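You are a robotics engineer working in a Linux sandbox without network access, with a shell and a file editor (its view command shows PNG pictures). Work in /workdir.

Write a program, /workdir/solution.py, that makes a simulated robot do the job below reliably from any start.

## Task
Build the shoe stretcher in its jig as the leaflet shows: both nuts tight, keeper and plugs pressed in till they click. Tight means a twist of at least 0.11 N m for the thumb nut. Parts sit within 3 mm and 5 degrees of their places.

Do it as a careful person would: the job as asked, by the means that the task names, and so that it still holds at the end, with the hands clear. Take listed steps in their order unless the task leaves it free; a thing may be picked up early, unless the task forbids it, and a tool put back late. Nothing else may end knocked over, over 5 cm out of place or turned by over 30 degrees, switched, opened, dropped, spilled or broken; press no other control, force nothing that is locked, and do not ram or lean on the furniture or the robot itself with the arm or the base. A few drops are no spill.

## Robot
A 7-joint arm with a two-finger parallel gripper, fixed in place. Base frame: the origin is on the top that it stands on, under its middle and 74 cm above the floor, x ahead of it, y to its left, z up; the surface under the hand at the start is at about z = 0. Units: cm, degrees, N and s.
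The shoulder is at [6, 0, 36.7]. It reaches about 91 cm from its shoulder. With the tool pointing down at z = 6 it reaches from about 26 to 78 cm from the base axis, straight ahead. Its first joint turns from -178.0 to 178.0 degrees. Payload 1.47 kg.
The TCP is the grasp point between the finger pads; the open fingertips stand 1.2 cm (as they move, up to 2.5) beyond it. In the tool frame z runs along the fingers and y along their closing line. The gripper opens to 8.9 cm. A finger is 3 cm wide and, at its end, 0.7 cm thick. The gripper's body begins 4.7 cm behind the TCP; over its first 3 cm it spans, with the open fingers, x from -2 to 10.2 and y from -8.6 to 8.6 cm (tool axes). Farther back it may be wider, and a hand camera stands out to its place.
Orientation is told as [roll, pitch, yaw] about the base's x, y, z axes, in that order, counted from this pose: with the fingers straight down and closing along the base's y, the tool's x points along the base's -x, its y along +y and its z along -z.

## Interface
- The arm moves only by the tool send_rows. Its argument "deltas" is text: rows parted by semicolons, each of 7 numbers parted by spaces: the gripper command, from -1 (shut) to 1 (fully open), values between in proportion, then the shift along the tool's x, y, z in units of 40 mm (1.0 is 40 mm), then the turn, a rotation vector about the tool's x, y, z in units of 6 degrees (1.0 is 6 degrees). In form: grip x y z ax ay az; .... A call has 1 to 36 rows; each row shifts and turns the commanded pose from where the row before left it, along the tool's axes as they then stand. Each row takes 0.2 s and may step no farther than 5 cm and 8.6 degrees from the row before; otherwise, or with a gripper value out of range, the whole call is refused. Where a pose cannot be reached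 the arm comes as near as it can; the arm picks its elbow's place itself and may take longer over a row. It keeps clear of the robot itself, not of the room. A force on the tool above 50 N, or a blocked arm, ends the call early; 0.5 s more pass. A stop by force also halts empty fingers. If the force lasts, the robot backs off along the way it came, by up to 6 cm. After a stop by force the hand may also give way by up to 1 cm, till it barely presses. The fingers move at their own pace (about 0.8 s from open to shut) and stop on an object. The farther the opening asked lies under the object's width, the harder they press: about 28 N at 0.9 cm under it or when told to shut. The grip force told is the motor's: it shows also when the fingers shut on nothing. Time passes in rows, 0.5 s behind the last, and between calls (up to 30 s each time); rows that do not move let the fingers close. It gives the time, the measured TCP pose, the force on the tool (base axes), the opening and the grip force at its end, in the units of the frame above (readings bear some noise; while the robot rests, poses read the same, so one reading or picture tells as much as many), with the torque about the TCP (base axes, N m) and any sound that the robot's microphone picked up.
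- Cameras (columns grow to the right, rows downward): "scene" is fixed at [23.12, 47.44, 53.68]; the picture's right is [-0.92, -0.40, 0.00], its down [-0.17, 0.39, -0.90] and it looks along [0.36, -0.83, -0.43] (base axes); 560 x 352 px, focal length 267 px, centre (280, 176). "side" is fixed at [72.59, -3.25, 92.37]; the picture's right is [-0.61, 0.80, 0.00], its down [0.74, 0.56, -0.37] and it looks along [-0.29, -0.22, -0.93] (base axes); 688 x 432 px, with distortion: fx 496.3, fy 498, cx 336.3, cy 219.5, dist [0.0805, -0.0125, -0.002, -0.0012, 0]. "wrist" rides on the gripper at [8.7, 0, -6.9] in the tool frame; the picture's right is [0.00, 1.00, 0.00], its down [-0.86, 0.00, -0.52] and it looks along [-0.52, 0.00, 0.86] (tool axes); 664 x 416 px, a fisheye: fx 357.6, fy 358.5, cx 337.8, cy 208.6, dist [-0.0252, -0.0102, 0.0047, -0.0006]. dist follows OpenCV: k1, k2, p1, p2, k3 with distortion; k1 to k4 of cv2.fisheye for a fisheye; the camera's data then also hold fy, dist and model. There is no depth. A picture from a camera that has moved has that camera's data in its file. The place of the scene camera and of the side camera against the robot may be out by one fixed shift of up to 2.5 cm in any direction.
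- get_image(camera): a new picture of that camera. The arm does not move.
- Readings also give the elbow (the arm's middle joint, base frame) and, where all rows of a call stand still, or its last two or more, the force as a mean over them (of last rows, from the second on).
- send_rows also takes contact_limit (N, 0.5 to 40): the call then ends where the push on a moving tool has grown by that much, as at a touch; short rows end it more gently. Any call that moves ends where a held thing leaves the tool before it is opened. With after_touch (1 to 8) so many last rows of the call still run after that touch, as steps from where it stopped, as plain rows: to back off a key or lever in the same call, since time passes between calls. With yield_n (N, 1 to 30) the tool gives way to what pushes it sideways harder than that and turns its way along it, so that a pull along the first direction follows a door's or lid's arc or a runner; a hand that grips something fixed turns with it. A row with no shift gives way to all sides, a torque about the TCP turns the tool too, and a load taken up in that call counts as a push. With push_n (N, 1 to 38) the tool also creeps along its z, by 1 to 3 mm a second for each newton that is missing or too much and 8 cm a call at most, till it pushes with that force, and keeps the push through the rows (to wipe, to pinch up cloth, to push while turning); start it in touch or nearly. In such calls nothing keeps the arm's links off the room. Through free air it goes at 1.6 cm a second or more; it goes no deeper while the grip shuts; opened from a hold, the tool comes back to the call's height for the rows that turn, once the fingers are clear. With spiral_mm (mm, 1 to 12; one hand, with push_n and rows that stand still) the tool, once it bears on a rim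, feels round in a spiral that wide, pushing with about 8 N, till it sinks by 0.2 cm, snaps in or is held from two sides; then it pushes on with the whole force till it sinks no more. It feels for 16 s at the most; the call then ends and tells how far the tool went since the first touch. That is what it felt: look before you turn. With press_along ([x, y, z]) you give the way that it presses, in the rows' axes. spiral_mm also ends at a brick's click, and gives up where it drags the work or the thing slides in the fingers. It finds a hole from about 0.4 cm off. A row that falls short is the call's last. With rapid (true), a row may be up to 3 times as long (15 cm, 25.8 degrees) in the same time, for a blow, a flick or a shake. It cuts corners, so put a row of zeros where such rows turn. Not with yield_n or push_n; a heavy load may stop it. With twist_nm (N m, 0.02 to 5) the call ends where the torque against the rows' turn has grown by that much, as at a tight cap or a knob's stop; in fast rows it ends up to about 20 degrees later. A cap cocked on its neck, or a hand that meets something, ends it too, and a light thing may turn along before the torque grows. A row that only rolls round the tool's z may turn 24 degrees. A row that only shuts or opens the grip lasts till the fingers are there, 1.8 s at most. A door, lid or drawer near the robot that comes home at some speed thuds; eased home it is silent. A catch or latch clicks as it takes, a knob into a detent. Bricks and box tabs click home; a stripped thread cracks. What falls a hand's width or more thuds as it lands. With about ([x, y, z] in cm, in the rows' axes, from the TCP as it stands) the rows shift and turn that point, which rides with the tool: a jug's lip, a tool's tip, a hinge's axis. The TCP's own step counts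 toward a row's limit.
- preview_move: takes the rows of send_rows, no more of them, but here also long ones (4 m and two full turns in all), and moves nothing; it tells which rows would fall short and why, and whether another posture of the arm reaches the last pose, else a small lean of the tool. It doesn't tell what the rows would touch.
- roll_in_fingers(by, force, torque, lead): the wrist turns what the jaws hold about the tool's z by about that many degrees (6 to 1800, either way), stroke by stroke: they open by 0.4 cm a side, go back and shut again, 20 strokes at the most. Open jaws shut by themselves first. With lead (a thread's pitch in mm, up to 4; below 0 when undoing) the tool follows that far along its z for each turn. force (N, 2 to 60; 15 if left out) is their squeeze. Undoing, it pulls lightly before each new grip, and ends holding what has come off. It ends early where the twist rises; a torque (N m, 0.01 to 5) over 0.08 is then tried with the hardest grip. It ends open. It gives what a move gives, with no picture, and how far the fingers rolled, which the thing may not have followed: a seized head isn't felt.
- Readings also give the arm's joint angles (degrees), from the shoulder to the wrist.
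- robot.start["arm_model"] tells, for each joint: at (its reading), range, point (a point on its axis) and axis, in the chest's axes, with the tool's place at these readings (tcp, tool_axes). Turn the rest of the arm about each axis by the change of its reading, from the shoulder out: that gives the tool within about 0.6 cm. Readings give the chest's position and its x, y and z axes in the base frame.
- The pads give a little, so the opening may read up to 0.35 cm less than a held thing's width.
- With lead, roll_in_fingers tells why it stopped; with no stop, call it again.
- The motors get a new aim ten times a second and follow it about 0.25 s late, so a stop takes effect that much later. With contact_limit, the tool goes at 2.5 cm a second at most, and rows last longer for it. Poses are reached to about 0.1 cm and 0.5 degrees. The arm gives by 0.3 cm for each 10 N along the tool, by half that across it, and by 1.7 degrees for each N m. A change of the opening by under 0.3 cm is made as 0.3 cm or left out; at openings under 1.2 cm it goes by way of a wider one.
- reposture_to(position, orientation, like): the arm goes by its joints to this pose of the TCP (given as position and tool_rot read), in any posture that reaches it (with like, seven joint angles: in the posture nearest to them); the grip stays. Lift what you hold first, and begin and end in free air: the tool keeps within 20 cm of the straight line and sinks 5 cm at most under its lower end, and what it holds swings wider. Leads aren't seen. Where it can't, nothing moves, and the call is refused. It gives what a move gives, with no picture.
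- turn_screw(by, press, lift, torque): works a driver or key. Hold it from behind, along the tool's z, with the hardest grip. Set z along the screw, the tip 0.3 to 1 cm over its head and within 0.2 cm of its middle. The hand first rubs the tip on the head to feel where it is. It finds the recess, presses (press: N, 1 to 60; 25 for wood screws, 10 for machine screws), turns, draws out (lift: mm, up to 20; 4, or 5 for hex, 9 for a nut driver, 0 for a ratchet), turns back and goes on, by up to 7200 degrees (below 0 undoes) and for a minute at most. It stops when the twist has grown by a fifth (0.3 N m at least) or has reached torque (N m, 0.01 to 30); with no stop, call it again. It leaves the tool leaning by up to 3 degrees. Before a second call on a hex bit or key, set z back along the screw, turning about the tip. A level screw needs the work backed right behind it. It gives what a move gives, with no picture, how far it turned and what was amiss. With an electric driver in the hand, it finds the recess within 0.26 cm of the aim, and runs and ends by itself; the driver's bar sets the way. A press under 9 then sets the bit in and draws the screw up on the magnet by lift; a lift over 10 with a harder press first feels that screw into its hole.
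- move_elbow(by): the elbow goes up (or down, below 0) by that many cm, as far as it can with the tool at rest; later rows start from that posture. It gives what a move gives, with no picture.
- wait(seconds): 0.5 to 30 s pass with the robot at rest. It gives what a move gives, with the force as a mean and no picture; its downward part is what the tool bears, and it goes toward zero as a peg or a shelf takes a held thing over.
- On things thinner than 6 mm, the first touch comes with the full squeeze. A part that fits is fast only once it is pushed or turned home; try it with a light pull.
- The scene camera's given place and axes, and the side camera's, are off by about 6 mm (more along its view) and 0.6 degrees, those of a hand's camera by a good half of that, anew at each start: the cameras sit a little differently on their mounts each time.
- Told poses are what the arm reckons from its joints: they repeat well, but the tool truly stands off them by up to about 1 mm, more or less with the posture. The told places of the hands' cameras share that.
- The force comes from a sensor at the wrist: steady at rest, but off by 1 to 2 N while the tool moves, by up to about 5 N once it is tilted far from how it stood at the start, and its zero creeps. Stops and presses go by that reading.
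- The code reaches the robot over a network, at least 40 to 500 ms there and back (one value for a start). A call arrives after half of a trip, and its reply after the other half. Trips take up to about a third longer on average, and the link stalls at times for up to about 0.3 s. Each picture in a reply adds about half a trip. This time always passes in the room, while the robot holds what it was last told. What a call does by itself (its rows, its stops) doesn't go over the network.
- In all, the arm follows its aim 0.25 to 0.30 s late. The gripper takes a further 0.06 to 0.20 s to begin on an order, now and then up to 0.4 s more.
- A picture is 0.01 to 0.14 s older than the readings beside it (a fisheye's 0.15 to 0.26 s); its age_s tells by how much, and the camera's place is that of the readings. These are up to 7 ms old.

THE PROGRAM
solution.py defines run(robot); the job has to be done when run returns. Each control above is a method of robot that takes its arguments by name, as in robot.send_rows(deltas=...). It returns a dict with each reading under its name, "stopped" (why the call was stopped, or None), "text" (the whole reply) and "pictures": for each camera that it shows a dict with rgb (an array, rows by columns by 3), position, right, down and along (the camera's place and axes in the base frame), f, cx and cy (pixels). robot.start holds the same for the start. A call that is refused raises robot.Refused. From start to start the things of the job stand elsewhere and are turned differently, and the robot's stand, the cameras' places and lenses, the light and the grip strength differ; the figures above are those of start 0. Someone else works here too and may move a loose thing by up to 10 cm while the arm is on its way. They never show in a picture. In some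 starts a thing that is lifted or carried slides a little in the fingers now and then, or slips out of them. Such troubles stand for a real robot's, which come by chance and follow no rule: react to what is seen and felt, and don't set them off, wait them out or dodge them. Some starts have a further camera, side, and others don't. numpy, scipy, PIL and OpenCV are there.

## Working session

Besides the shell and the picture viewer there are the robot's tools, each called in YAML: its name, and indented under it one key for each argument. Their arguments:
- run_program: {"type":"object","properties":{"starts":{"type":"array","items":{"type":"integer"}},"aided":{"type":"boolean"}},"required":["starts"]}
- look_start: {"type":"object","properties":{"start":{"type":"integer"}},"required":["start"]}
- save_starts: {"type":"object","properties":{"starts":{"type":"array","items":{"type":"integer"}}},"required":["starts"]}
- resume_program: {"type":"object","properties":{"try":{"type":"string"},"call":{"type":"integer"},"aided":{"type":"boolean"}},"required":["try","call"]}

Start 0 reads:
clock: 0.0
position: [47.36, -24.67, 29.0]
tool_rot: [0.0, 0.0, 0.0]
ft_force: [0.0, 0.0, 0.0]
wrist_torque: [0.0, 0.0, 0.0]
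width: 8.89
finger_force: 0.0
joint angles: [-53.0, 4.8, 22.7, 118.0, -2.2, 57.7, 150.9]
elbow: [12.02, -4.62, 65.49]
chest position: [-0.0, -0.02, 36.7]
chest axes: [[1.0, 0.0, 0.0], [0.0, 1.0, 0.0], [0.0, 0.0, 1.0]]
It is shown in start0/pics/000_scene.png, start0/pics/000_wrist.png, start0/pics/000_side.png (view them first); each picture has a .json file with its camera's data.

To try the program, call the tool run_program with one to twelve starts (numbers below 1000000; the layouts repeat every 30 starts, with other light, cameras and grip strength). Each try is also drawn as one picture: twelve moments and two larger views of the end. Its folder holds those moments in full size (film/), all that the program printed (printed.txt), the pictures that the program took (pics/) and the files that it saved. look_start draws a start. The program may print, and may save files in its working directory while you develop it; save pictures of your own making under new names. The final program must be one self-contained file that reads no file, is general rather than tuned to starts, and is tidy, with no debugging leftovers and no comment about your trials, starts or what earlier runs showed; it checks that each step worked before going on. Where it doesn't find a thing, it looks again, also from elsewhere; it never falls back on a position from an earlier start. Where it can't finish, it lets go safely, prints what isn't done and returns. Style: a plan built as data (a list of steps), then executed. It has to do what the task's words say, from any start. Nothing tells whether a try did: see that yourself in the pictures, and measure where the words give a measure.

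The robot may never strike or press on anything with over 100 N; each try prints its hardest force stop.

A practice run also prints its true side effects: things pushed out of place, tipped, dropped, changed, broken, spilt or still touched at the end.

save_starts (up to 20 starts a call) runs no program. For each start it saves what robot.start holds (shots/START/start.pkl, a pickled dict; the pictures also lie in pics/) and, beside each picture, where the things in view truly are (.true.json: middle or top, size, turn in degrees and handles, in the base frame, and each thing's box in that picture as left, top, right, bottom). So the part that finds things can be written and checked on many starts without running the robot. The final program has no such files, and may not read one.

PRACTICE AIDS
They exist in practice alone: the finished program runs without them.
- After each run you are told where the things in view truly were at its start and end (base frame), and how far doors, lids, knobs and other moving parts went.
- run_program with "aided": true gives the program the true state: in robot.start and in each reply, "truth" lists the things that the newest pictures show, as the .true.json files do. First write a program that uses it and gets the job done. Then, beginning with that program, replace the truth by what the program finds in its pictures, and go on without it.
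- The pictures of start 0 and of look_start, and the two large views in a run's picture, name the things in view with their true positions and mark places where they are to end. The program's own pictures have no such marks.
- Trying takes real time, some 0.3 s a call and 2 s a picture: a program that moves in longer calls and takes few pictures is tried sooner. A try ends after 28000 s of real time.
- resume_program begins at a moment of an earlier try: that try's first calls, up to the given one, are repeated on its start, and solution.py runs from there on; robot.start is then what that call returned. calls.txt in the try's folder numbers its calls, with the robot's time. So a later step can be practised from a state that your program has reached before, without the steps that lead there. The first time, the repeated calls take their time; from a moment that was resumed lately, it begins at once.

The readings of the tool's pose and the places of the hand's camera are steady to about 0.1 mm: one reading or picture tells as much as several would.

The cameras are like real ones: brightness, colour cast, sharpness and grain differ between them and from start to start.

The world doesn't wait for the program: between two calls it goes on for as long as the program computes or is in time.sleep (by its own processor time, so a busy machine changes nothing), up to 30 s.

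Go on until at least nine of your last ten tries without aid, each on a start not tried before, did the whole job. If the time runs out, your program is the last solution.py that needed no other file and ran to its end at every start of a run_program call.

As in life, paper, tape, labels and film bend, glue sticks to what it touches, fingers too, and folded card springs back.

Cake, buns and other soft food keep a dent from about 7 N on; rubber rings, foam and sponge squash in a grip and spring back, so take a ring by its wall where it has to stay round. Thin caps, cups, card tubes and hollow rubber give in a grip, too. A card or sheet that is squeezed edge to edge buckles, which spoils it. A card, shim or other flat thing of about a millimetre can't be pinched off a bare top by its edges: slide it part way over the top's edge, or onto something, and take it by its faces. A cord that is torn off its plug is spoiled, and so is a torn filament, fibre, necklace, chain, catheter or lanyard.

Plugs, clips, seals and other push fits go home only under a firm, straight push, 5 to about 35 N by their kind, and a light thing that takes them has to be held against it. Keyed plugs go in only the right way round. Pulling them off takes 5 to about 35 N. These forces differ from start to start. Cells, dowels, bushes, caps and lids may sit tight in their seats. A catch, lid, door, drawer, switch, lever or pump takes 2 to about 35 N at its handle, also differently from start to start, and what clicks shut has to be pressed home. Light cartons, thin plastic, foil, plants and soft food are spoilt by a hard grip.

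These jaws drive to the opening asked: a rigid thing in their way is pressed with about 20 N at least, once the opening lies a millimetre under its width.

```bash
cd /workdir; ls -laR . | head -60; cat start0/pics/*.json; nproc; free -g; python3 -c "import cv2, numpy, scipy; print(cv2.__version__, numpy.__version__, scipy.__version__)"
```

```text
.:
total 16
drwxr-xr-x  4 agent agent 4096 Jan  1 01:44 .
drwxr-xr-x 22 root  root  4096 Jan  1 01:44 ..
drwxr-xr-x  2 agent agent 4096 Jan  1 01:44 pics
drwxr-xr-x  3 agent agent 4096 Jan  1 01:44 start0

./pics:
total 8
drwxr-xr-x 2 agent agent 4096 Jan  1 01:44 .
drwxr-xr-x 4 agent agent 4096 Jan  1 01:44 ..

./start0:
total 12
drwxr-xr-x 3 agent agent 4096 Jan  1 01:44 .
drwxr-xr-x 4 agent agent 4096 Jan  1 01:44 ..
drwxr-xr-x 2 agent agent 4096 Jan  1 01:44 pics

./start0/pics:
total 1072
drwxr-xr-x 2 agent agent   4096 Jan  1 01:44 .
drwxr-xr-x 3 agent agent   4096 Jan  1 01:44 ..
-rw-r--r-- 1 agent agent    195 Jan  1  1970 000_scene.json
-rw-r--r-- 1 agent agent 276596 Jan  1  1970 000_scene.png
-rw-r--r-- 1 agent agent    274 Jan  1  1970 000_side.json
-rw-r--r-- 1 agent agent 431178 Jan  1  1970 000_side.png
-rw-r--r-- 1 agent agent    272 Jan  1  1970 000_wrist.json
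-rw-r--r-- 1 agent agent 360534 Jan  1  1970 000_wrist.png
{"position": [23.12, 47.44, 53.68], "right": [-0.9171, -0.3987, 0.0], "down": [-0.171, 0.3933, -0.9034], "along": [0.3602, -0.8284, -0.4289], "f": 266.9, "cx": 280.0, "cy": 176.0, "age_s": 0.133}{"position": [72.59, -3.25, 92.37], "right": [-0.6055, 0.7958, 0.0], "down": [0.7408, 0.5637, -0.3654], "along": [-0.2908, -0.2212, -0.9309], "f": 496.3, "cx": 336.3, "cy": 219.5, "fy": 498.0, "dist": [0.0805, -0.0125, -0.002, -0.0012, 0], "model": "radial", "age_s": 0.123}{"position": [38.71, -24.5, 35.87], "right": [-0.0009, 1.0, -0.0012], "down": [0.8563, 0.0014, 0.5166], "along": [0.5166, -0.0005, -0.8563], "f": 357.6, "cx": 337.8, "cy": 208.6, "fy": 358.5, "dist": [-0.0252, -0.0102, 0.0047, -0.0006], "model": "fisheye", "age_s": 0.203}2
               total        used        free      shared  buff/cache   available
Mem:               3           0           3           0           0           3
Swap:              0           0           0
4.12.0 2.3.5 1.16.1
```

View /workdir/start0/pics/000_scene.png

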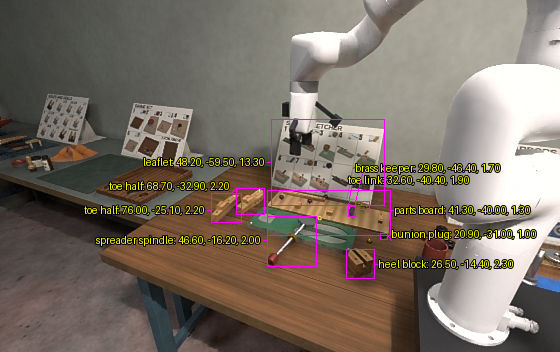

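View /workdir/start0/pics/000_wrist.png

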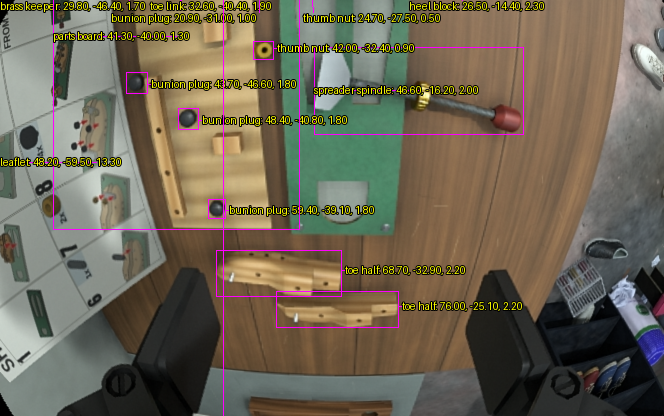

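View /workdir/start0/pics/000_side.png

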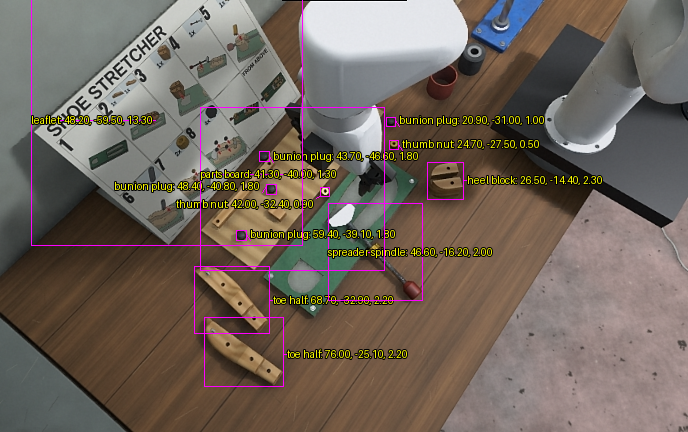

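save_starts:
  starts: [0,1,2,3,4,5,6,7,8,9,10,11,12,13,14,15,16,17,18,19]

```text
shots/0: start.pkl, pics/000_scene.true.json, pics/000_wrist.true.json, pics/000_side.true.json
shots/1: start.pkl, pics/000_scene.true.json, pics/000_wrist.true.json, pics/000_side.true.json
shots/2: start.pkl, pics/000_scene.true.json, pics/000_wrist.true.json, pics/000_side.true.json
shots/3: start.pkl, pics/000_scene.true.json, pics/000_wrist.true.json, pics/000_side.true.json
shots/4: start.pkl, pics/000_scene.true.json, pics/000_wrist.true.json, pics/000_side.true.json
shots/5: start.pkl, pics/000_scene.true.json, pics/000_wrist.true.json, pics/000_side.true.json
shots/6: start.pkl, pics/000_scene.true.json, pics/000_wrist.true.json, pics/000_side.true.json
shots/7: start.pkl, pics/000_scene.true.json, pics/000_wrist.true.json, pics/000_side.true.json
shots/8: start.pkl, pics/000_scene.true.json, pics/000_wrist.true.json, pics/000_side.true.json
shots/9: start.pkl, pics/000_scene.true.json, pics/000_wrist.true.json, pics/000_side.true.json
shots/10: start.pkl, pics/000_scene.true.json, pics/000_wrist.true.json, pics/000_side.true.json
shots/11: start.pkl, pics/000_scene.true.json, pics/000_wrist.true.json, pics/000_side.true.json
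shots/12: start.pkl, pics/000_scene.true.json, pics/000_wrist.true.json, pics/000_side.true.json
shots/13: start.pkl, pics/000_scene.true.json, pics/000_wrist.true.json, pics/000_side.true.json
shots/14: start.pkl, pics/000_scene.true.json, pics/000_wrist.true.json, pics/000_side.true.json
shots/15: start.pkl, pics/000_scene.true.json, pics/000_wrist.true.json, pics/000_side.true.json
shots/16: start.pkl, pics/000_scene.true.json, pics/000_wrist.true.json, pics/000_side.true.json
shots/17: start.pkl, pics/000_scene.true.json, pics/000_wrist.true.json, pics/000_side.true.json
shots/18: start.pkl, pics/000_scene.true.json, pics/000_wrist.true.json, pics/000_side.true.json
shots/19: start.pkl, pics/000_scene.true.json, pics/000_wrist.true.json, pics/000_side.true.json
```

```bash
cd /workdir; ls -R shots/0; cat shots/0/pics/*.true.json; python3 -c "
import pickle
d=pickle.load(open('shots/0/start.pkl','rb'))
for k,v in d.items():
    if k=='pictures':
        for c,p in v.items(): print(c,{a:(b if a!='rgb' else b.shape) for a,b in p.items()})
    else: print(k,repr(v))
"
```

```text
shots/0:
pics
start.pkl

shots/0/pics:
000_scene.json
000_scene.png
000_scene.true.json
000_side.json
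000_side.png
000_side.true.json
000_wrist.json
000_wrist.png
000_wrist.true.json
{"time_s": 0.0, "things": [{"name": "toe half", "centre": [68.7, -32.9, 2.2], "size": [16.5, 3.6, 4.3], "yaw": -95.0, "tilt": 0, "foot_top_z": [0.0, 4.3], "box": [236, 188, 264, 214]}, {"name": "toe half", "centre": [76.0, -25.1, 2.2], "size": [16.5, 3.6, 4.3], "yaw": -87.0, "tilt": 0, "foot_top_z": [0.0, 4.3], "box": [211, 193, 241, 222]}, {"name": "heel block", "centre": [26.5, -14.4, 2.3], "size": [5.4, 5.4, 4.6], "yaw": 136.0, "tilt": 0, "foot_top_z": [0.0, 4.6], "box": [346, 249, 374, 278]}, {"name": "spreader spindle", "centre": [46.6, -16.2, 2.0], "size": [21.6, 5.8, 3.0], "yaw": -100.0, "tilt": 4, "foot_top_z": [-0.3, 4.4], "box": [267, 216, 316, 266]}, {"name": "toe link", "centre": [32.6, -40.4, 1.9], "size": [1.8, 6.2, 0.4], "yaw": -179.0, "tilt": 0, "foot_top_z": [1.7, 2.1], "box": [348, 206, 355, 216]}, {"name": "brass keeper", "centre": [29.8, -46.4, 1.7], "size": [1.8, 4.6, 1.7], "yaw": -102.0, "tilt": 0, "foot_top_z": [0.8, 2.5], "box": [355, 201, 369, 209]}, {"name": "thumb nut", "centre": [42.0, -32.4, 0.9], "size": [1.7, 1.7, 1.0], "yaw": -178.0, "tilt": 32, "foot_top_z": [0.0, 1.8]}, {"name": "bunion plug", "centre": [43.7, -46.6, 1.8], "size": [1.9, 1.9, 2.0], "yaw": 84.0, "tilt": 0, "foot_top_z": [0.8, 2.8]}, {"name": "bunion plug", "centre": [59.4, -39.1, 1.8], "size": [1.9, 1.9, 2.0], "yaw": 23.0, "tilt": 0, "foot_top_z": [0.8, 2.8]}, {"name": "thumb nut", "centre": [24.7, -27.5, 0.5], "size": [1.7, 1.7, 1.0], "yaw": -50.0, "tilt": 0, "foot_top_z": [0.0, 1.0]}, {"name": "bunion plug", "centre": [48.4, -40.8, 1.8], "size": [1.9, 1.9, 2.0], "yaw": -124.0, "tilt": 0, "foot_top_z": [0.8, 2.8]}, {"name": "bunion plug", "centre": [20.9, -31.0, 1.0], "size": [1.9, 1.9, 2.0],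 "yaw": 96.0, "tilt": 0, "foot_top_z": [0.0, 2.0], "box": [380, 233, 387, 239]}, {"name": "parts board", "centre": [41.3, -40.0, 1.3], "size": [43.5, 13.5, 2.5], "yaw": -179.0, "tilt": 0, "foot_top_z": [0.0, 2.5], "box": [267, 190, 390, 235]}, {"name": "leaflet", "centre": [48.2, -59.5, 13.3], "size": [42.0, 19.3, 26.5], "yaw": -179.0, "tilt": 0, "foot_top_z": [0.0, 26.5], "box": [271, 119, 384, 205]}]}{"time_s": 0.0, "things": [{"name": "toe half", "centre": [68.7, -32.9, 2.2], "size": [16.5, 3.6, 4.3], "yaw": -95.0, "tilt": 0, "foot_top_z": [0.0, 4.3], "box": [194, 266, 269, 333]}, {"name": "toe half", "centre": [76.0, -25.1, 2.2], "size": [16.5, 3.6, 4.3], "yaw": -87.0, "tilt": 0, "foot_top_z": [0.0, 4.3], "box": [204, 317, 283, 386]}, {"name": "heel block", "centre": [26.5, -14.4, 2.3], "size": [5.4, 5.4, 4.6], "yaw": 136.0, "tilt": 0, "foot_top_z": [0.0, 4.6], "box": [427, 162, 463, 199]}, {"name": "spreader spindle", "centre": [46.6, -16.2, 2.0], "size": [21.6, 5.8, 3.0], "yaw": -100.0, "tilt": 4, "foot_top_z": [-0.3, 4.4], "box": [328, 203, 422, 300]}, {"name": "toe link", "centre": [32.6, -40.4, 1.9], "size": [1.8, 6.2, 0.4], "yaw": -179.0, "tilt": 0, "foot_top_z": [1.7, 2.1]}, {"name": "brass keeper", "centre": [29.8, -46.4, 1.7], "size": [1.8, 4.6, 1.7], "yaw": -102.0, "tilt": 0, "foot_top_z": [0.8, 2.5]}, {"name": "thumb nut", "centre": [42.0, -32.4, 0.9], "size": [1.7, 1.7, 1.0], "yaw": -178.0, "tilt": 32, "foot_top_z": [0.0, 1.8], "box": [320, 187, 329, 196]}, {"name": "bunion plug", "centre": [43.7, -46.6, 1.8], "size": [1.9, 1.9, 2.0], "yaw": 84.0, "tilt": 0, "foot_top_z": [0.8, 2.8], "box": [259, 151, 269, 161]}, {"name": "bunion plug", "centre": [59.4, -39.1, 1.8], "size": [1.9, 1.9, 2.0], "yaw": 23.0, "tilt": 0, "foot_top_z": [0.8, 2.8], "box": [236, 230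, 246, 240]}, {"name": "thumb nut", "centre": [24.7, -27.5, 0.5], "size": [1.7, 1.7, 1.0], "yaw": -50.0, "tilt": 0, "foot_top_z": [0.0, 1.0], "box": [389, 140, 398, 149]}, {"name": "bunion plug", "centre": [48.4, -40.8, 1.8], "size": [1.9, 1.9, 2.0], "yaw": -124.0, "tilt": 0, "foot_top_z": [0.8, 2.8], "box": [266, 184, 276, 194]}, {"name": "bunion plug", "centre": [20.9, -31.0, 1.0], "size": [1.9, 1.9, 2.0], "yaw": 96.0, "tilt": 0, "foot_top_z": [0.0, 2.0], "box": [386, 117, 395, 126]}, {"name": "parts board", "centre": [41.3, -40.0, 1.3], "size": [43.5, 13.5, 2.5], "yaw": -179.0, "tilt": 0, "foot_top_z": [0.0, 2.5], "box": [200, 107, 384, 270]}, {"name": "leaflet", "centre": [48.2, -59.5, 13.3], "size": [42.0, 19.3, 26.5], "yaw": -179.0, "tilt": 0, "foot_top_z": [0.0, 26.5], "box": [31, -6, 302, 245]}]}{"time_s": 0.0, "things": [{"name": "toe half", "centre": [68.7, -32.9, 2.2], "size": [16.5, 3.6, 4.3], "yaw": -95.0, "tilt": 0, "foot_top_z": [0.0, 4.3], "box": [216, 250, 341, 296]}, {"name": "toe half", "centre": [76.0, -25.1, 2.2], "size": [16.5, 3.6, 4.3], "yaw": -87.0, "tilt": 0, "foot_top_z": [0.0, 4.3], "box": [276, 291, 398, 327]}, {"name": "heel block", "centre": [26.5, -14.4, 2.3], "size": [5.4, 5.4, 4.6], "yaw": 136.0, "tilt": 0, "foot_top_z": [0.0, 4.6], "box": [409, -139, 515, -50]}, {"name": "spreader spindle", "centre": [46.6, -16.2, 2.0], "size": [21.6, 5.8, 3.0], "yaw": -100.0, "tilt": 4, "foot_top_z": [-0.3, 4.4], "box": [314, 47, 523, 134]}, {"name": "toe link", "centre": [32.6, -40.4, 1.9], "size": [1.8, 6.2, 0.4], "yaw": -179.0, "tilt": 0, "foot_top_z": [1.7, 2.1], "box": [150, -45, 213, -14]}, {"name": "brass keeper", "centre": [29.8, -46.4, 1.7], "size": [1.8, 4.6, 1.7], "yaw": -102.0, "tilt": 0, "foot_top_z": [0.8, 2.5], "box": [108, -68, 151, -13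]}, {"name": "thumb nut", "centre": [42.0, -32.4, 0.9], "size": [1.7, 1.7, 1.0], "yaw": -178.0, "tilt": 32, "foot_top_z": [0.0, 1.8], "box": [253, 41, 273, 59]}, {"name": "bunion plug", "centre": [43.7, -46.6, 1.8], "size": [1.9, 1.9, 2.0], "yaw": 84.0, "tilt": 0, "foot_top_z": [0.8, 2.8], "box": [126, 72, 147, 93]}, {"name": "bunion plug", "centre": [59.4, -39.1, 1.8], "size": [1.9, 1.9, 2.0], "yaw": 23.0, "tilt": 0, "foot_top_z": [0.8, 2.8], "box": [208, 199, 225, 218]}, {"name": "thumb nut", "centre": [24.7, -27.5, 0.5], "size": [1.7, 1.7, 1.0], "yaw": -50.0, "tilt": 0, "foot_top_z": [0.0, 1.0], "box": [303, -121, 323, -104]}, {"name": "bunion plug", "centre": [48.4, -40.8, 1.8], "size": [1.9, 1.9, 2.0], "yaw": -124.0, "tilt": 0, "foot_top_z": [0.8, 2.8], "box": [178, 108, 198, 129]}, {"name": "bunion plug", "centre": [20.9, -31.0, 1.0], "size": [1.9, 1.9, 2.0], "yaw": 96.0, "tilt": 0, "foot_top_z": [0.0, 2.0], "box": [263, -151, 289, -131]}, {"name": "parts board", "centre": [41.3, -40.0, 1.3], "size": [43.5, 13.5, 2.5], "yaw": -179.0, "tilt": 0, "foot_top_z": [0.0, 2.5], "box": [53, -151, 299, 229]}, {"name": "leaflet", "centre": [48.2, -59.5, 13.3], "size": [42.0, 19.3, 26.5], "yaw": -179.0, "tilt": 0, "foot_top_z": [0.0, 26.5], "box": [-31, -125, 223, 447]}]}stopped None
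text 'clock: 0.0\nposition: [47.36, -24.67, 29.0]\ntool_rot: [0.0, 0.0, 0.0]\nft_force: [0.0, 0.0, 0.0]\nwrist_torque: [0.0, 0.0, 0.0]\nwidth: 8.89\nfinger_force: 0.0\njoint angles: [-53.0, 4.8, 22.7, 118.0, -2.2, 57.7, 150.9]\nelbow: [12.02, -4.62, 65.49]\nchest position: [-0.0, -0.02, 36.7]\nchest axes: [[1.0, 0.0, 0.0], [0.0, 1.0, 0.0], [0.0, 0.0, 1.0]]'
clock 0.0
position [47.36, -24.67, 29.0]
tool_rot [0.0, 0.0, 0.0]
ft_force [0.0, 0.0, 0.0]
wrist_torque [0.0, 0.0, 0.0]
width 8.89
finger_force 0.0
joint angles [-53.0, 4.8, 22.7, 118.0, -2.2, 57.7, 150.9]
elbow [12.02, -4.62, 65.49]
chest position [-0.0, -0.02, 36.7]
chest axes [[1.0, 0.0, 0.0], [0.0, 1.0, 0.0], [0.0, 0.0, 1.0]]
scene {'position': array([23.12, 47.44, 53.68]), 'right': array([-0.9171, -0.3987,  0.    ]), 'down': array([-0.171 ,  0.3933, -0.9034]), 'along': array([ 0.3602, -0.8284, -0.4289]), 'f': 266.9, 'cx': 280.0, 'cy': 176.0, 'age_s': 0.133, 'rgb': (352, 560, 3)}
wrist {'position': array([ 38.71, -24.5 ,  35.87]), 'right': array([-9.0e-04,  1.0e+00, -1.2e-03]), 'down': array([0.8563, 0.0014, 0.5166]), 'along': array([ 5.166e-01, -5.000e-04, -8.563e-01]), 'f': 357.6, 'cx': 337.8, 'cy': 208.6, 'fy': 358.5, 'dist': array([-0.0252, -0.0102,  0.0047, -0.0006]), 'model': 'fisheye', 'age_s': 0.203, 'rgb': (416, 664, 3)}
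side {'position': array([72.59, -3.25, 92.37]), 'right': array([-0.6055,  0.7958,  0.    ]), 'down': array([ 0.7408,  0.5637, -0.3654]), 'along': array([-0.2908, -0.2212, -0.9309]), 'f': 496.3, 'cx': 336.3, 'cy': 219.5, 'fy': 498.0, 'dist': array([ 0.0805, -0.0125, -0.002 , -0.0012,  0.    ]), 'model': 'radial', 'age_s': 0.123, 'rgb': (432, 688, 3)}
arm_model {'at': [-52.97, 4.79, 22.72, 117.97, -2.24, 57.65, 150.86], 'range': [[-175.0, 175.0], [-116.0, 118.0], [-175.0, 175.0], [-3.0, 181.0], [-175.0, 175.0], [-95.0, 178.0], [-175.0, 175.0]], 'point': [[6.0, 0.0, 0.0], [6.0, 0.0, 0.0], [7.47, -1.95, 29.2], [12.0, -4.58, 28.8], [40.74, -20.95, 17.0], [40.74, -20.95, 17.0], [47.37, -24.66, 7.3]], 'axis': [[0.0, 0.0, 1.0], [0.7983, 0.6023, 0.0], [0.0503, -0.0667, 0.9965], [0.5046, 0.8627, 0.0323], [0.7376, -0.4114, -0.5354], [0.4867, 0.8736, -0.0008], [-0.0007, -0.0005, -1.0]], 'slides': [False, False, False, False, False, False, False], 'tcp': [47.36, -24.67, -7.68], 'tool_axes': [[-1.0, -0.0004, 0.0007], [-0.0004, 1.0, -0.0005], [-0.0007, -0.0005, -1.0]]}
```

save_starts:
  starts: [20,21,22,23,24,25,26,27,28,29]

```text
shots/20: start.pkl, pics/000_scene.true.json, pics/000_wrist.true.json, pics/000_side.true.json
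shots/21: start.pkl, pics/000_scene.true.json, pics/000_wrist.true.json, pics/000_side.true.json
shots/22: start.pkl, pics/000_scene.true.json, pics/000_wrist.true.json, pics/000_side.true.json
shots/23: start.pkl, pics/000_scene.true.json, pics/000_wrist.true.json, pics/000_side.true.json
shots/24: start.pkl, pics/000_scene.true.json, pics/000_wrist.true.json, pics/000_side.true.json
shots/25: start.pkl, pics/000_scene.true.json, pics/000_wrist.true.json, pics/000_side.true.json
shots/26: start.pkl, pics/000_scene.true.json, pics/000_wrist.true.json, pics/000_side.true.json
shots/27: start.pkl, pics/000_scene.true.json, pics/000_wrist.true.json, pics/000_side.true.json
shots/28: start.pkl, pics/000_scene.true.json, pics/000_wrist.true.json, pics/000_side.true.json
shots/29: start.pkl, pics/000_scene.true.json, pics/000_wrist.true.json, pics/000_side.true.json
```

```bash
cd /workdir; mkdir -p dev; cat > dev/mont.py <<'E'
import pickle, json, glob, numpy as np, cv2
def load(s): return pickle.load(open(f'/workdir/shots/{s}/start.pkl','rb'))
for s in range(30):
    d=load(s)
    th={}
    for f in glob.glob(f'/workdir/shots/{s}/pics/*.true.json'):
        for t in json.load(open(f))['things']:
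            th[(t['name'],tuple(t['centre']))]=t
    print(s,d['position'],d['tool_rot'],list(d['pictures']))
    for k in sorted(th):
        t=th[k]; print('    ',t['name'],t['centre'],t['size'],t['yaw'],t['tilt'])
E
python3 dev/mont.py > dev/all.txt; head -150 dev/all.txt
```

```text
0 [47.36, -24.67, 29.0] [0.0, 0.0, 0.0] ['scene', 'wrist', 'side']
     brass keeper [29.8, -46.4, 1.7] [1.8, 4.6, 1.7] -102.0 0
     bunion plug [20.9, -31.0, 1.0] [1.9, 1.9, 2.0] 96.0 0
     bunion plug [43.7, -46.6, 1.8] [1.9, 1.9, 2.0] 84.0 0
     bunion plug [48.4, -40.8, 1.8] [1.9, 1.9, 2.0] -124.0 0
     bunion plug [59.4, -39.1, 1.8] [1.9, 1.9, 2.0] 23.0 0
     heel block [26.5, -14.4, 2.3] [5.4, 5.4, 4.6] 136.0 0
     leaflet [48.2, -59.5, 13.3] [42.0, 19.3, 26.5] -179.0 0
     parts board [41.3, -40.0, 1.3] [43.5, 13.5, 2.5] -179.0 0
     spreader spindle [46.6, -16.2, 2.0] [21.6, 5.8, 3.0] -100.0 4
     thumb nut [24.7, -27.5, 0.5] [1.7, 1.7, 1.0] -50.0 0
     thumb nut [42.0, -32.4, 0.9] [1.7, 1.7, 1.0] -178.0 32
     toe half [68.7, -32.9, 2.2] [16.5, 3.6, 4.3] -95.0 0
     toe half [76.0, -25.1, 2.2] [16.5, 3.6, 4.3] -87.0 0
     toe link [32.6, -40.4, 1.9] [1.8, 6.2, 0.4] -179.0 0
1 [36.38, 14.5, 30.03] [0.0, 0.0, -0.1] ['scene', 'wrist', 'side']
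     brass keeper [66.4, 27.5, 0.9] [1.8, 4.6, 1.7] -19.0 0
     bunion plug [18.1, 42.0, 1.0] [1.9, 1.9, 2.0] 44.0 0
     bunion plug [34.1, 22.2, 2.2] [1.9, 1.9, 2.0] 140.0 0
     bunion plug [44.5, 47.0, 1.0] [1.9, 1.9, 2.0] 102.0 0
     bunion plug [60.0, 47.4, 1.0] [1.9, 1.9, 2.0] -73.0 0
     heel block [51.6, 6.3, 2.3] [5.4, 5.4, 4.6] -107.0 0
     parts board [40.3, 39.7, 1.3] [43.5, 13.5, 2.5] 0.0 0
     spreader spindle [32.3, 36.5, 3.0] [21.6, 5.8, 3.0] 0.0 0
     thumb nut [35.7, 14.9, 0.5] [1.7, 1.7, 1.0] -46.0 0
     thumb nut [61.8, 18.4, 0.5] [1.7, 1.7, 1.0] -162.0 0
     toe half [0.5, 34.8, 2.2] [16.5, 3.6, 4.3] 85.0 0
     toe half [10.6, 37.9, 2.2] [16.5, 3.6, 4.3] 87.0 0
     toe link [49.0, 40.0, 1.9] [1.8, 6.2, 0.4] 0.0 0
2 [36.54, 14.05, 33.83] [0.0, 0.0, 0.0] ['scene', 'wrist', 'side']
     brass keeper [25.2, -2.1, 0.9] [1.8, 4.6, 1.7] -7.0 0
     bunion plug [44.8, 7.7, 2.2] [1.9, 1.9, 2.0] -132.0 0
     bunion plug [47.2, -10.1, 1.8] [1.9, 1.9, 2.0] 76.0 0
     bunion plug [74.6, 13.1, 1.0] [1.9, 1.9, 2.0] -62.0 0
     bunion plug [81.0, 14.6, 1.0] [1.9, 1.9, 2.0] -161.0 0
     heel block [29.0, 15.5, 2.3] [5.4, 5.4, 4.6] 135.0 0
     parts board [56.2, 0.0, 1.3] [43.5, 13.5, 2.5] -135.0 0
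     sanding sleeve [24.5, -14.4, 2.5] [5.6, 5.6, 5.0] -135.0 0
     spreader spindle [59.5, 7.9, 3.0] [21.6, 5.8, 3.0] -135.0 0
     thumb nut [38.7, -11.3, 1.3] [1.7, 1.7, 1.0] -38.0 0
     thumb nut [53.0, -25.8, 0.5] [1.7, 1.7, 1.0] -119.0 0
     toe half [69.2, 28.2, 2.2] [16.5, 3.6, 4.3] -39.0 0
     toe half [77.1, 36.4, 2.2] [16.5, 3.6, 4.3] -31.0 0
     toe link [50.2, -6.4, 1.9] [1.8, 6.2, 0.4] -135.0 0
3 [28.66, -42.0, 34.69] [0.0, 0.0, 0.0] ['scene', 'wrist', 'side']
     brass keeper [26.2, -21.4, 0.9] [1.8, 4.6, 1.7] -176.0 90
     brass spacer [9.0, -36.5, 0.7] [2.8, 2.8, 1.4] 180.0 0
     bunion plug [12.2, -43.0, 1.0] [1.9, 1.9, 2.0] 33.0 0
     bunion plug [43.4, -46.6, 2.1] [1.9, 1.9, 2.0] -9.0 6
     bunion plug [52.6, -33.1, 1.0] [1.9, 1.9, 2.0] -84.0 0
     bunion plug [64.9, -35.8, 1.0] [1.9, 1.9, 2.0] 174.0 171
     heel block [28.1, -11.9, 2.3] [5.4, 5.4, 4.6] -111.0 0
     leaflet [45.3, -58.9, 13.3] [42.0, 19.3, 26.5] 180.0 0
     parts board [39.4, -40.6, 1.3] [43.5, 13.5, 2.5] -180.0 0
     sanding sleeve [7.2, -27.5, 2.5] [5.6, 5.6, 5.0] -180.0 0
     spreader spindle [40.9, -32.3, 2.4] [21.6, 5.8, 3.0] 90.0 2
     thumb nut [26.0, -39.2, 1.3] [1.7, 1.7, 1.0] -62.0 0
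     thumb nut [35.2, -46.1, 1.3] [1.7, 1.7, 1.0] -103.0 0
     toe half [69.7, -37.2, 2.2] [16.5, 3.6, 4.3] -88.0 0
     toe half [80.0, -24.2, 2.2] [16.5, 3.6, 4.3] -81.0 0
     toe link [30.6, -40.9, 1.9] [1.8, 6.2, 0.4] -180.0 0
4 [44.32, 13.22, 28.04] [0.0, 0.0, 0.1] ['scene', 'wrist', 'side']
     brass keeper [31.1, 38.0, 1.7] [1.8, 4.6, 1.7] -18.0 0
     brass spacer [66.0, 36.5, 0.7] [2.8, 2.8, 1.4] 0.0 0
     bunion plug [24.8, 38.0, 1.8] [1.9, 1.9, 2.0] 19.0 0
     bunion plug [35.3, 33.7, 1.8] [1.9, 1.9, 2.0] -14.0 0
     bunion plug [41.0, 43.0, 1.8] [1.9, 1.9, 2.0] 152.0 0
     bunion plug [48.5, 26.7, 1.0] [1.9, 1.9, 2.0] 130.0 0
     heel block [58.9, 21.0, 2.3] [5.4, 5.4, 4.6] -105.0 0
     parts board [37.0, 38.6, 1.3] [43.5, 13.5, 2.5] 3.0 0
     rubber drum [76.5, 25.5, 2.5] [5.0, 5.0, 5.0] 0.0 0
     sanding sleeve [67.8, 27.5, 2.5] [5.6, 5.6, 5.0] 0.0 0
     spreader spindle [36.6, 16.9, 2.3] [21.6, 5.8, 3.0] -126.0 5
     thumb nut [42.1, 39.0, 1.3] [1.7, 1.7, 1.0] 148.0 0
     thumb nut [57.2, 27.0, 0.5] [1.7, 1.7, 1.0] 173.0 0
     toe half [-3.3, 29.5, 2.2] [16.5, 3.6, 4.3] 64.0 0
     toe half [6.3, 36.7, 2.2] [16.5, 3.6, 4.3] 84.0 0
     toe link [45.8, 39.3, 1.9] [1.8, 6.2, 0.4] 3.0 0
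5 [40.82, -26.76, 31.45] [0.0, 0.0, 0.1] ['scene', 'wrist', 'side']
     brass keeper [41.5, -54.6, 0.9] [1.8, 4.6, 1.7] -148.0 0
     brass spacer [36.5, -56.0, 0.7] [2.8, 2.8, 1.4] -90.0 0
     bunion plug [25.7, -31.0, 2.2] [1.9, 1.9, 2.0] -4.0 0
     bunion plug [26.9, -21.4, 2.2] [1.9, 1.9, 2.0] 0.0 0
     bunion plug [41.2, -42.6, 1.8] [1.9, 1.9, 2.0] -41.0 0
     bunion plug [44.9, 3.9, 1.0] [1.9, 1.9, 2.0] -109.0 0
     heel block [26.6, -43.8, 2.3] [5.4, 5.4, 4.6] 94.0 0
     leaflet [57.9, -25.6, 13.3] [42.0, 19.3, 26.5] -88.0 0
     parts board [38.0, -30.2, 1.3] [43.5, 13.5, 2.5] -91.0 0
     sanding sleeve [27.5, -57.8, 2.5] [5.6, 5.6, 5.0] -90.0 0
     spreader spindle [34.9, -22.3, 3.0] [21.6, 5.8, 3.0] -91.0 0
     thumb nut [14.7, -23.0, 0.5] [1.7, 1.7, 1.0] 60.0 0
     thumb nut [18.2, -40.3, 0.5] [1.7, 1.7, 1.0] 16.0 0
     toe half [25.4, 3.0, 2.2] [16.5, 3.6, 4.3] 3.0 0
     toe half [29.4, 14.0, 2.2] [16.5, 3.6, 4.3] 16.0 0
     toe link [38.2, -39.0, 1.9] [1.8, 6.2, 0.4] -91.0 0
6 [45.17, -10.1, 27.71] [-0.1, 0.0, 0.0] ['scene', 'wrist', 'side']
     brass keeper [32.8, -3.3, 0.9] [1.8, 4.6, 1.7] -31.0 180
     brass spacer [32.2, -12.4, 0.7] [2.8, 2.8, 1.4] -135.0 0
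     bunion plug [41.0, -14.4, 1.0] [1.9, 1.9, 2.0] -123.0 0
     bunion plug [53.1, -3.1, 1.8] [1.9, 1.9, 2.0] -97.0 0
     bunion plug [63.9, 16.0, 1.8] [1.9, 1.9, 2.0] -71.0 180
     bunion plug [71.5, 17.4, 2.1] [1.9, 1.9, 2.0] -135.0 0
     heel block [34.4, 5.0, 2.3] [5.4, 5.4, 4.6] -29.0 0
     knurled nut [26.5, -16.6, 0.7] [3.4, 3.4, 1.4] -135.0 0
     knurled nut [32.9, -20.9, 0.7] [3.4, 3.4, 1.4] -135.0 0
     sanding sleeve [24.5, -7.3, 2.5] [5.6, 5.6, 5.0] -135.0 0
     spreader spindle [58.3, 15.5, 3.0] [21.6, 5.8, 3.0] -135.0 0
     thumb nut [30.6, 17.7, 0.5] [1.7, 1.7, 1.0] -102.0 0
     thumb nut [37.0, -16.5, 0.5] [1.7, 1.7, 1.0] -12.0 0
     toe half [68.9, 46.9, 2.2] [16.5, 3.6, 4.3] -30.0 0
     toe half [73.1, 29.7, 2.2] [16.5, 3.6, 4.3] -46.0 0
     toe link [49.0, 1.2, 1.9] [1.8, 6.2, 0.4] -135.0 0
7 [48.82, -21.56, 24.99] [0.0, 0.1, 0.0] ['scene', 'wrist', 'side']
     brass keeper [16.3, -17.8, 0.9] [1.8, 4.6, 1.7] -78.0 0
     bunion plug [37.5, -39.3, 1.8] [1.9, 1.9, 2.0] -73.0 0
     bunion plug [39.6, -25.8, 2.2] [1.9, 1.9, 2.0] 131.0 0
     bunion plug [41.3, -16.0, 1.0] [1.9, 1.9, 2.0] -163.0 0
     bunion plug [70.4, -46.3, 1.0] [1.9, 1.9, 2.0] -19.0 0
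     heel block [18.1, -26.3, 2.3] [5.4, 5.4, 4.6] -75.0 0
     leaflet [46.4, -58.4, 13.3] [42.0, 19.3, 26.5] 180.0 0
     parts board [39.8, -39.7, 1.3] [43.5, 13.5, 2.5] -180.0 0
     spreader spindle [52.7, -36.8, 2.9] [21.6, 5.8, 3.0] 172.0 5
     thumb nut [16.7, -50.9, 0.5] [1.7, 1.7, 1.0] 92.0 0
     thumb nut [24.1, -26.8, 0.5] [1.7, 1.7, 1.0] 154.0 0
     toe half [69.7, -30.4, 2.2] [16.5, 3.6, 4.3] -92.0 0
     toe half [80.7, -22.5, 2.2] [16.5, 3.6, 4.3] -66.0 0
     toe link [31.0, -40.0, 1.9] [1.8, 6.2, 0.4] -180.0 0
8 [41.11, -21.22, 33.66] [0.0, 0.1, 0.1] ['scene', 'wrist', 'side']
     brass keeper [37.1, -28.8, 1.7] [1.8, 4.6, 1.7] 119.0 0
     bunion plug [26.9, -32.9, 0.9] [1.9, 1.9, 2.0] 87.0 93
     bunion plug [27.1, -26.9, 1.0] [1.9, 1.9, 2.0] 88.0 96
     bunion plug [32.9, -1.0, 1.0] [1.9, 1.9, 2.0] 69.0 180
     bunion plug [42.7, -19.2, 0.8] [1.9, 1.9, 2.0] -166.0 50
     heel block [7.6, -49.1, 2.3] [5.4, 5.4, 4.6] 164.0 0
     leaflet [54.1, -16.1, 13.3] [42.0, 19.3, 26.5] -93.0 0
     parts board [34.8, -25.2, 1.3] [43.5, 13.5, 2.5] -90.0 0
     spreader spindle [11.1, -26.6, 2.0] [21.6, 5.8, 3.0] -4.0 4
     thumb nut [18.2, -40.4, 0.5] [1.7, 1.7, 1.0] -49.0 0
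     thumb nut [30.1, -50.8, 0.5] [1.7, 1.7, 1.0] 15.0 0
     toe half [29.7, 1.8, 2.2] [16.5, 3.6, 4.3] 1.0 0
     toe half [32.1, 18.7, 2.2] [16.5, 3.6, 4.3] -63.0 0
     toe link [35.0, -34.0, 1.9] [1.8, 6.2, 0.4] -90.0 0
9 [-2.26, 48.08, 24.25] [0.0, 0.0, 0.0] ['scene', 'wrist', 'side']
     brass keeper [50.2, 50.8, 0.9] [1.8, 4.6, 1.7] -147.0 0
     bunion plug [8.7, 31.9, 1.0] [1.9, 1.9, 2.0] 162.0 0
     bunion plug [44.7, 34.3, 1.8] [1.9, 1.9, 2.0] -11.0 0
     bunion plug [50.1, 46.1, 1.8] [1.9, 1.9, 2.0] -95.0 0
     bunion plug [54.3, 32.3, 1.0] [1.9, 1.9, 2.0] -151.0 0
     heel block [57.2, 17.1, 2.3] [5.4, 5.4, 4.6] -81.0 0
     leaflet [24.9, 59.5, 13.3] [42.0, 19.3, 26.5] -2.0 0
```

```bash
cd /workdir; python3 -c "
import pickle,numpy as np,cv2
for cam in ['wrist','scene','side']:
  for b in range(3):
    ims=[]
    for s in range(b*10,b*10+9):
        d=pickle.load(open(f'shots/{s}/start.pkl','rb'))
        im=d['pictures'][cam]['rgb'][:,:,::-1] if cam in d['pictures'] else np.zeros((416,664,3),np.uint8)
        im=cv2.resize(im,(664,416)); cv2.putText(im,str(s),(5,25),0,1,(0,255,255),2); ims.append(im)
    cv2.imwrite(f'dev/m_{cam}{b}.png',np.vstack([np.hstack(ims[i*3:i*3+3]) for i in range(3)]))
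for s in range(30):
    d=pickle.load(open(f'shots/{s}/start.pkl','rb'))
    print(s,d['position'],{c:(p['rgb'].shape,p['f'],p.get('model')) for c,p in d['pictures'].items()})
"
```

```text
0 [47.36, -24.67, 29.0] {'scene': ((352, 560, 3), 266.9, None), 'wrist': ((416, 664, 3), 357.6, 'fisheye'), 'side': ((432, 688, 3), 496.3, 'radial')}
1 [36.38, 14.5, 30.03] {'scene': ((352, 560, 3), 238.3, None), 'wrist': ((416, 664, 3), 357.6, 'fisheye'), 'side': ((432, 688, 3), 573.1, 'radial')}
2 [36.54, 14.05, 33.83] {'scene': ((352, 560, 3), 276.1, None), 'wrist': ((416, 664, 3), 357.6, 'fisheye'), 'side': ((432, 688, 3), 507.7, 'radial')}
3 [28.66, -42.0, 34.69] {'scene': ((352, 560, 3), 261.6, None), 'wrist': ((416, 664, 3), 357.6, 'fisheye'), 'side': ((432, 688, 3), 573.1, 'radial')}
4 [44.32, 13.22, 28.04] {'scene': ((352, 560, 3), 233.1, None), 'wrist': ((416, 664, 3), 357.6, 'fisheye'), 'side': ((432, 688, 3), 525.5, 'radial')}
5 [40.82, -26.76, 31.45] {'scene': ((352, 560, 3), 236.4, None), 'wrist': ((416, 664, 3), 357.6, 'fisheye'), 'side': ((432, 688, 3), 573.0, 'radial')}
6 [45.17, -10.1, 27.71] {'scene': ((352, 560, 3), 246.2, None), 'wrist': ((416, 664, 3), 357.6, 'fisheye'), 'side': ((432, 688, 3), 563.7, 'radial')}
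7 [48.82, -21.56, 24.99] {'scene': ((352, 560, 3), 223.1, None), 'wrist': ((416, 664, 3), 357.6, 'fisheye'), 'side': ((432, 688, 3), 477.7, 'radial')}
8 [41.11, -21.22, 33.66] {'scene': ((352, 560, 3), 257.5, None), 'wrist': ((416, 664, 3), 357.6, 'fisheye'), 'side': ((432, 688, 3), 478.5, 'radial')}
9 [-2.26, 48.08, 24.25] {'scene': ((352, 560, 3), 287.3, None), 'wrist': ((416, 664, 3), 357.6, 'fisheye'), 'side': ((432, 688, 3), 478.7, 'radial')}
10 [7.51, -37.49, 30.66] {'scene': ((352, 560, 3), 232.1, None), 'wrist': ((416, 664, 3), 357.6, 'fisheye'), 'side': ((432, 688, 3), 496.9, 'radial')}
11 [45.08, -10.87, 28.9] {'scene': ((352, 560, 3), 257.8, None), 'wrist': ((416, 664, 3), 357.6, 'fisheye'), 'side': ((432, 688, 3), 544.4, 'radial')}
12 [33.16, -23.5, 32.23] {'scene': ((352, 560, 3), 240.8, None), 'wrist': ((416, 664, 3), 357.6, 'fisheye'), 'side': ((432, 688, 3), 573.1, 'radial')}
13 [30.95, 25.5, 28.94] {'scene': ((352, 560, 3), 226.2, None), 'wrist': ((416, 664, 3), 357.6, 'fisheye'), 'side': ((432, 688, 3), 505.9, 'radial')}
14 [11.2, 35.21, 34.29] {'scene': ((352, 560, 3), 273.1, None), 'wrist': ((416, 664, 3), 357.6, 'fisheye'), 'side': ((432, 688, 3), 510.5, 'radial')}
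15 [10.11, 39.33, 27.52] {'scene': ((352, 560, 3), 196.1, None), 'wrist': ((416, 664, 3), 357.6, 'fisheye'), 'side': ((432, 688, 3), 571.3, 'radial')}
16 [42.93, 13.35, 33.96] {'scene': ((352, 560, 3), 214.5, None), 'wrist': ((416, 664, 3), 357.6, 'fisheye'), 'side': ((432, 688, 3), 482.7, 'radial')}
17 [6.95, -40.35, 24.52] {'scene': ((352, 560, 3), 213.8, None), 'wrist': ((416, 664, 3), 357.6, 'fisheye'), 'side': ((432, 688, 3), 507.6, 'radial')}
18 [36.68, -21.27, 28.99] {'scene': ((352, 560, 3), 219.6, None), 'wrist': ((416, 664, 3), 357.6, 'fisheye'), 'side': ((432, 688, 3), 500.2, 'radial')}
19 [14.84, 33.55, 24.0] {'scene': ((352, 560, 3), 212.8, None), 'wrist': ((416, 664, 3), 357.6, 'fisheye'), 'side': ((432, 688, 3), 470.6, 'radial')}
20 [9.34, 36.01, 28.48] {'scene': ((352, 560, 3), 265.5, None), 'wrist': ((416, 664, 3), 357.6, 'fisheye'), 'side': ((432, 688, 3), 543.0, 'radial')}
21 [43.54, -13.47, 31.08] {'scene': ((352, 560, 3), 265.7, None), 'wrist': ((416, 664, 3), 357.6, 'fisheye'), 'side': ((432, 688, 3), 513.0, 'radial')}
22 [42.06, 19.58, 30.56] {'scene': ((352, 560, 3), 244.9, None), 'wrist': ((416, 664, 3), 357.6, 'fisheye'), 'side': ((432, 688, 3), 439.6, 'radial')}
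23 [43.18, 13.35, 33.07] {'scene': ((352, 560, 3), 187.7, None), 'wrist': ((416, 664, 3), 357.6, 'fisheye'), 'side': ((432, 688, 3), 469.6, 'radial')}
24 [45.76, 6.9, 26.55] {'scene': ((352, 560, 3), 227.8, None), 'wrist': ((416, 664, 3), 357.6, 'fisheye'), 'side': ((432, 688, 3), 573.1, 'radial')}
25 [51.33, 1.28, 32.27] {'scene': ((352, 560, 3), 195.4, None), 'wrist': ((416, 664, 3), 357.6, 'fisheye'), 'side': ((432, 688, 3), 573.1, 'radial')}
26 [46.29, 0.08, 28.9] {'scene': ((352, 560, 3), 228.4, None), 'wrist': ((416, 664, 3), 357.6, 'fisheye'), 'side': ((432, 688, 3), 573.1, 'radial')}
27 [25.48, 44.34, 33.9] {'scene': ((352, 560, 3), 273.0, None), 'wrist': ((416, 664, 3), 357.6, 'fisheye'), 'side': ((432, 688, 3), 536.3, 'radial')}
28 [45.65, 27.72, 30.5] {'scene': ((352, 560, 3), 233.6, None), 'wrist': ((416, 664, 3), 357.6, 'fisheye'), 'side': ((432, 688, 3), 461.4, 'radial')}
29 [53.18, -5.14, 24.06] {'scene': ((352, 560, 3), 266.1, None), 'wrist': ((416, 664, 3), 357.6, 'fisheye'), 'side': ((432, 688, 3), 498.9, 'radial')}
```

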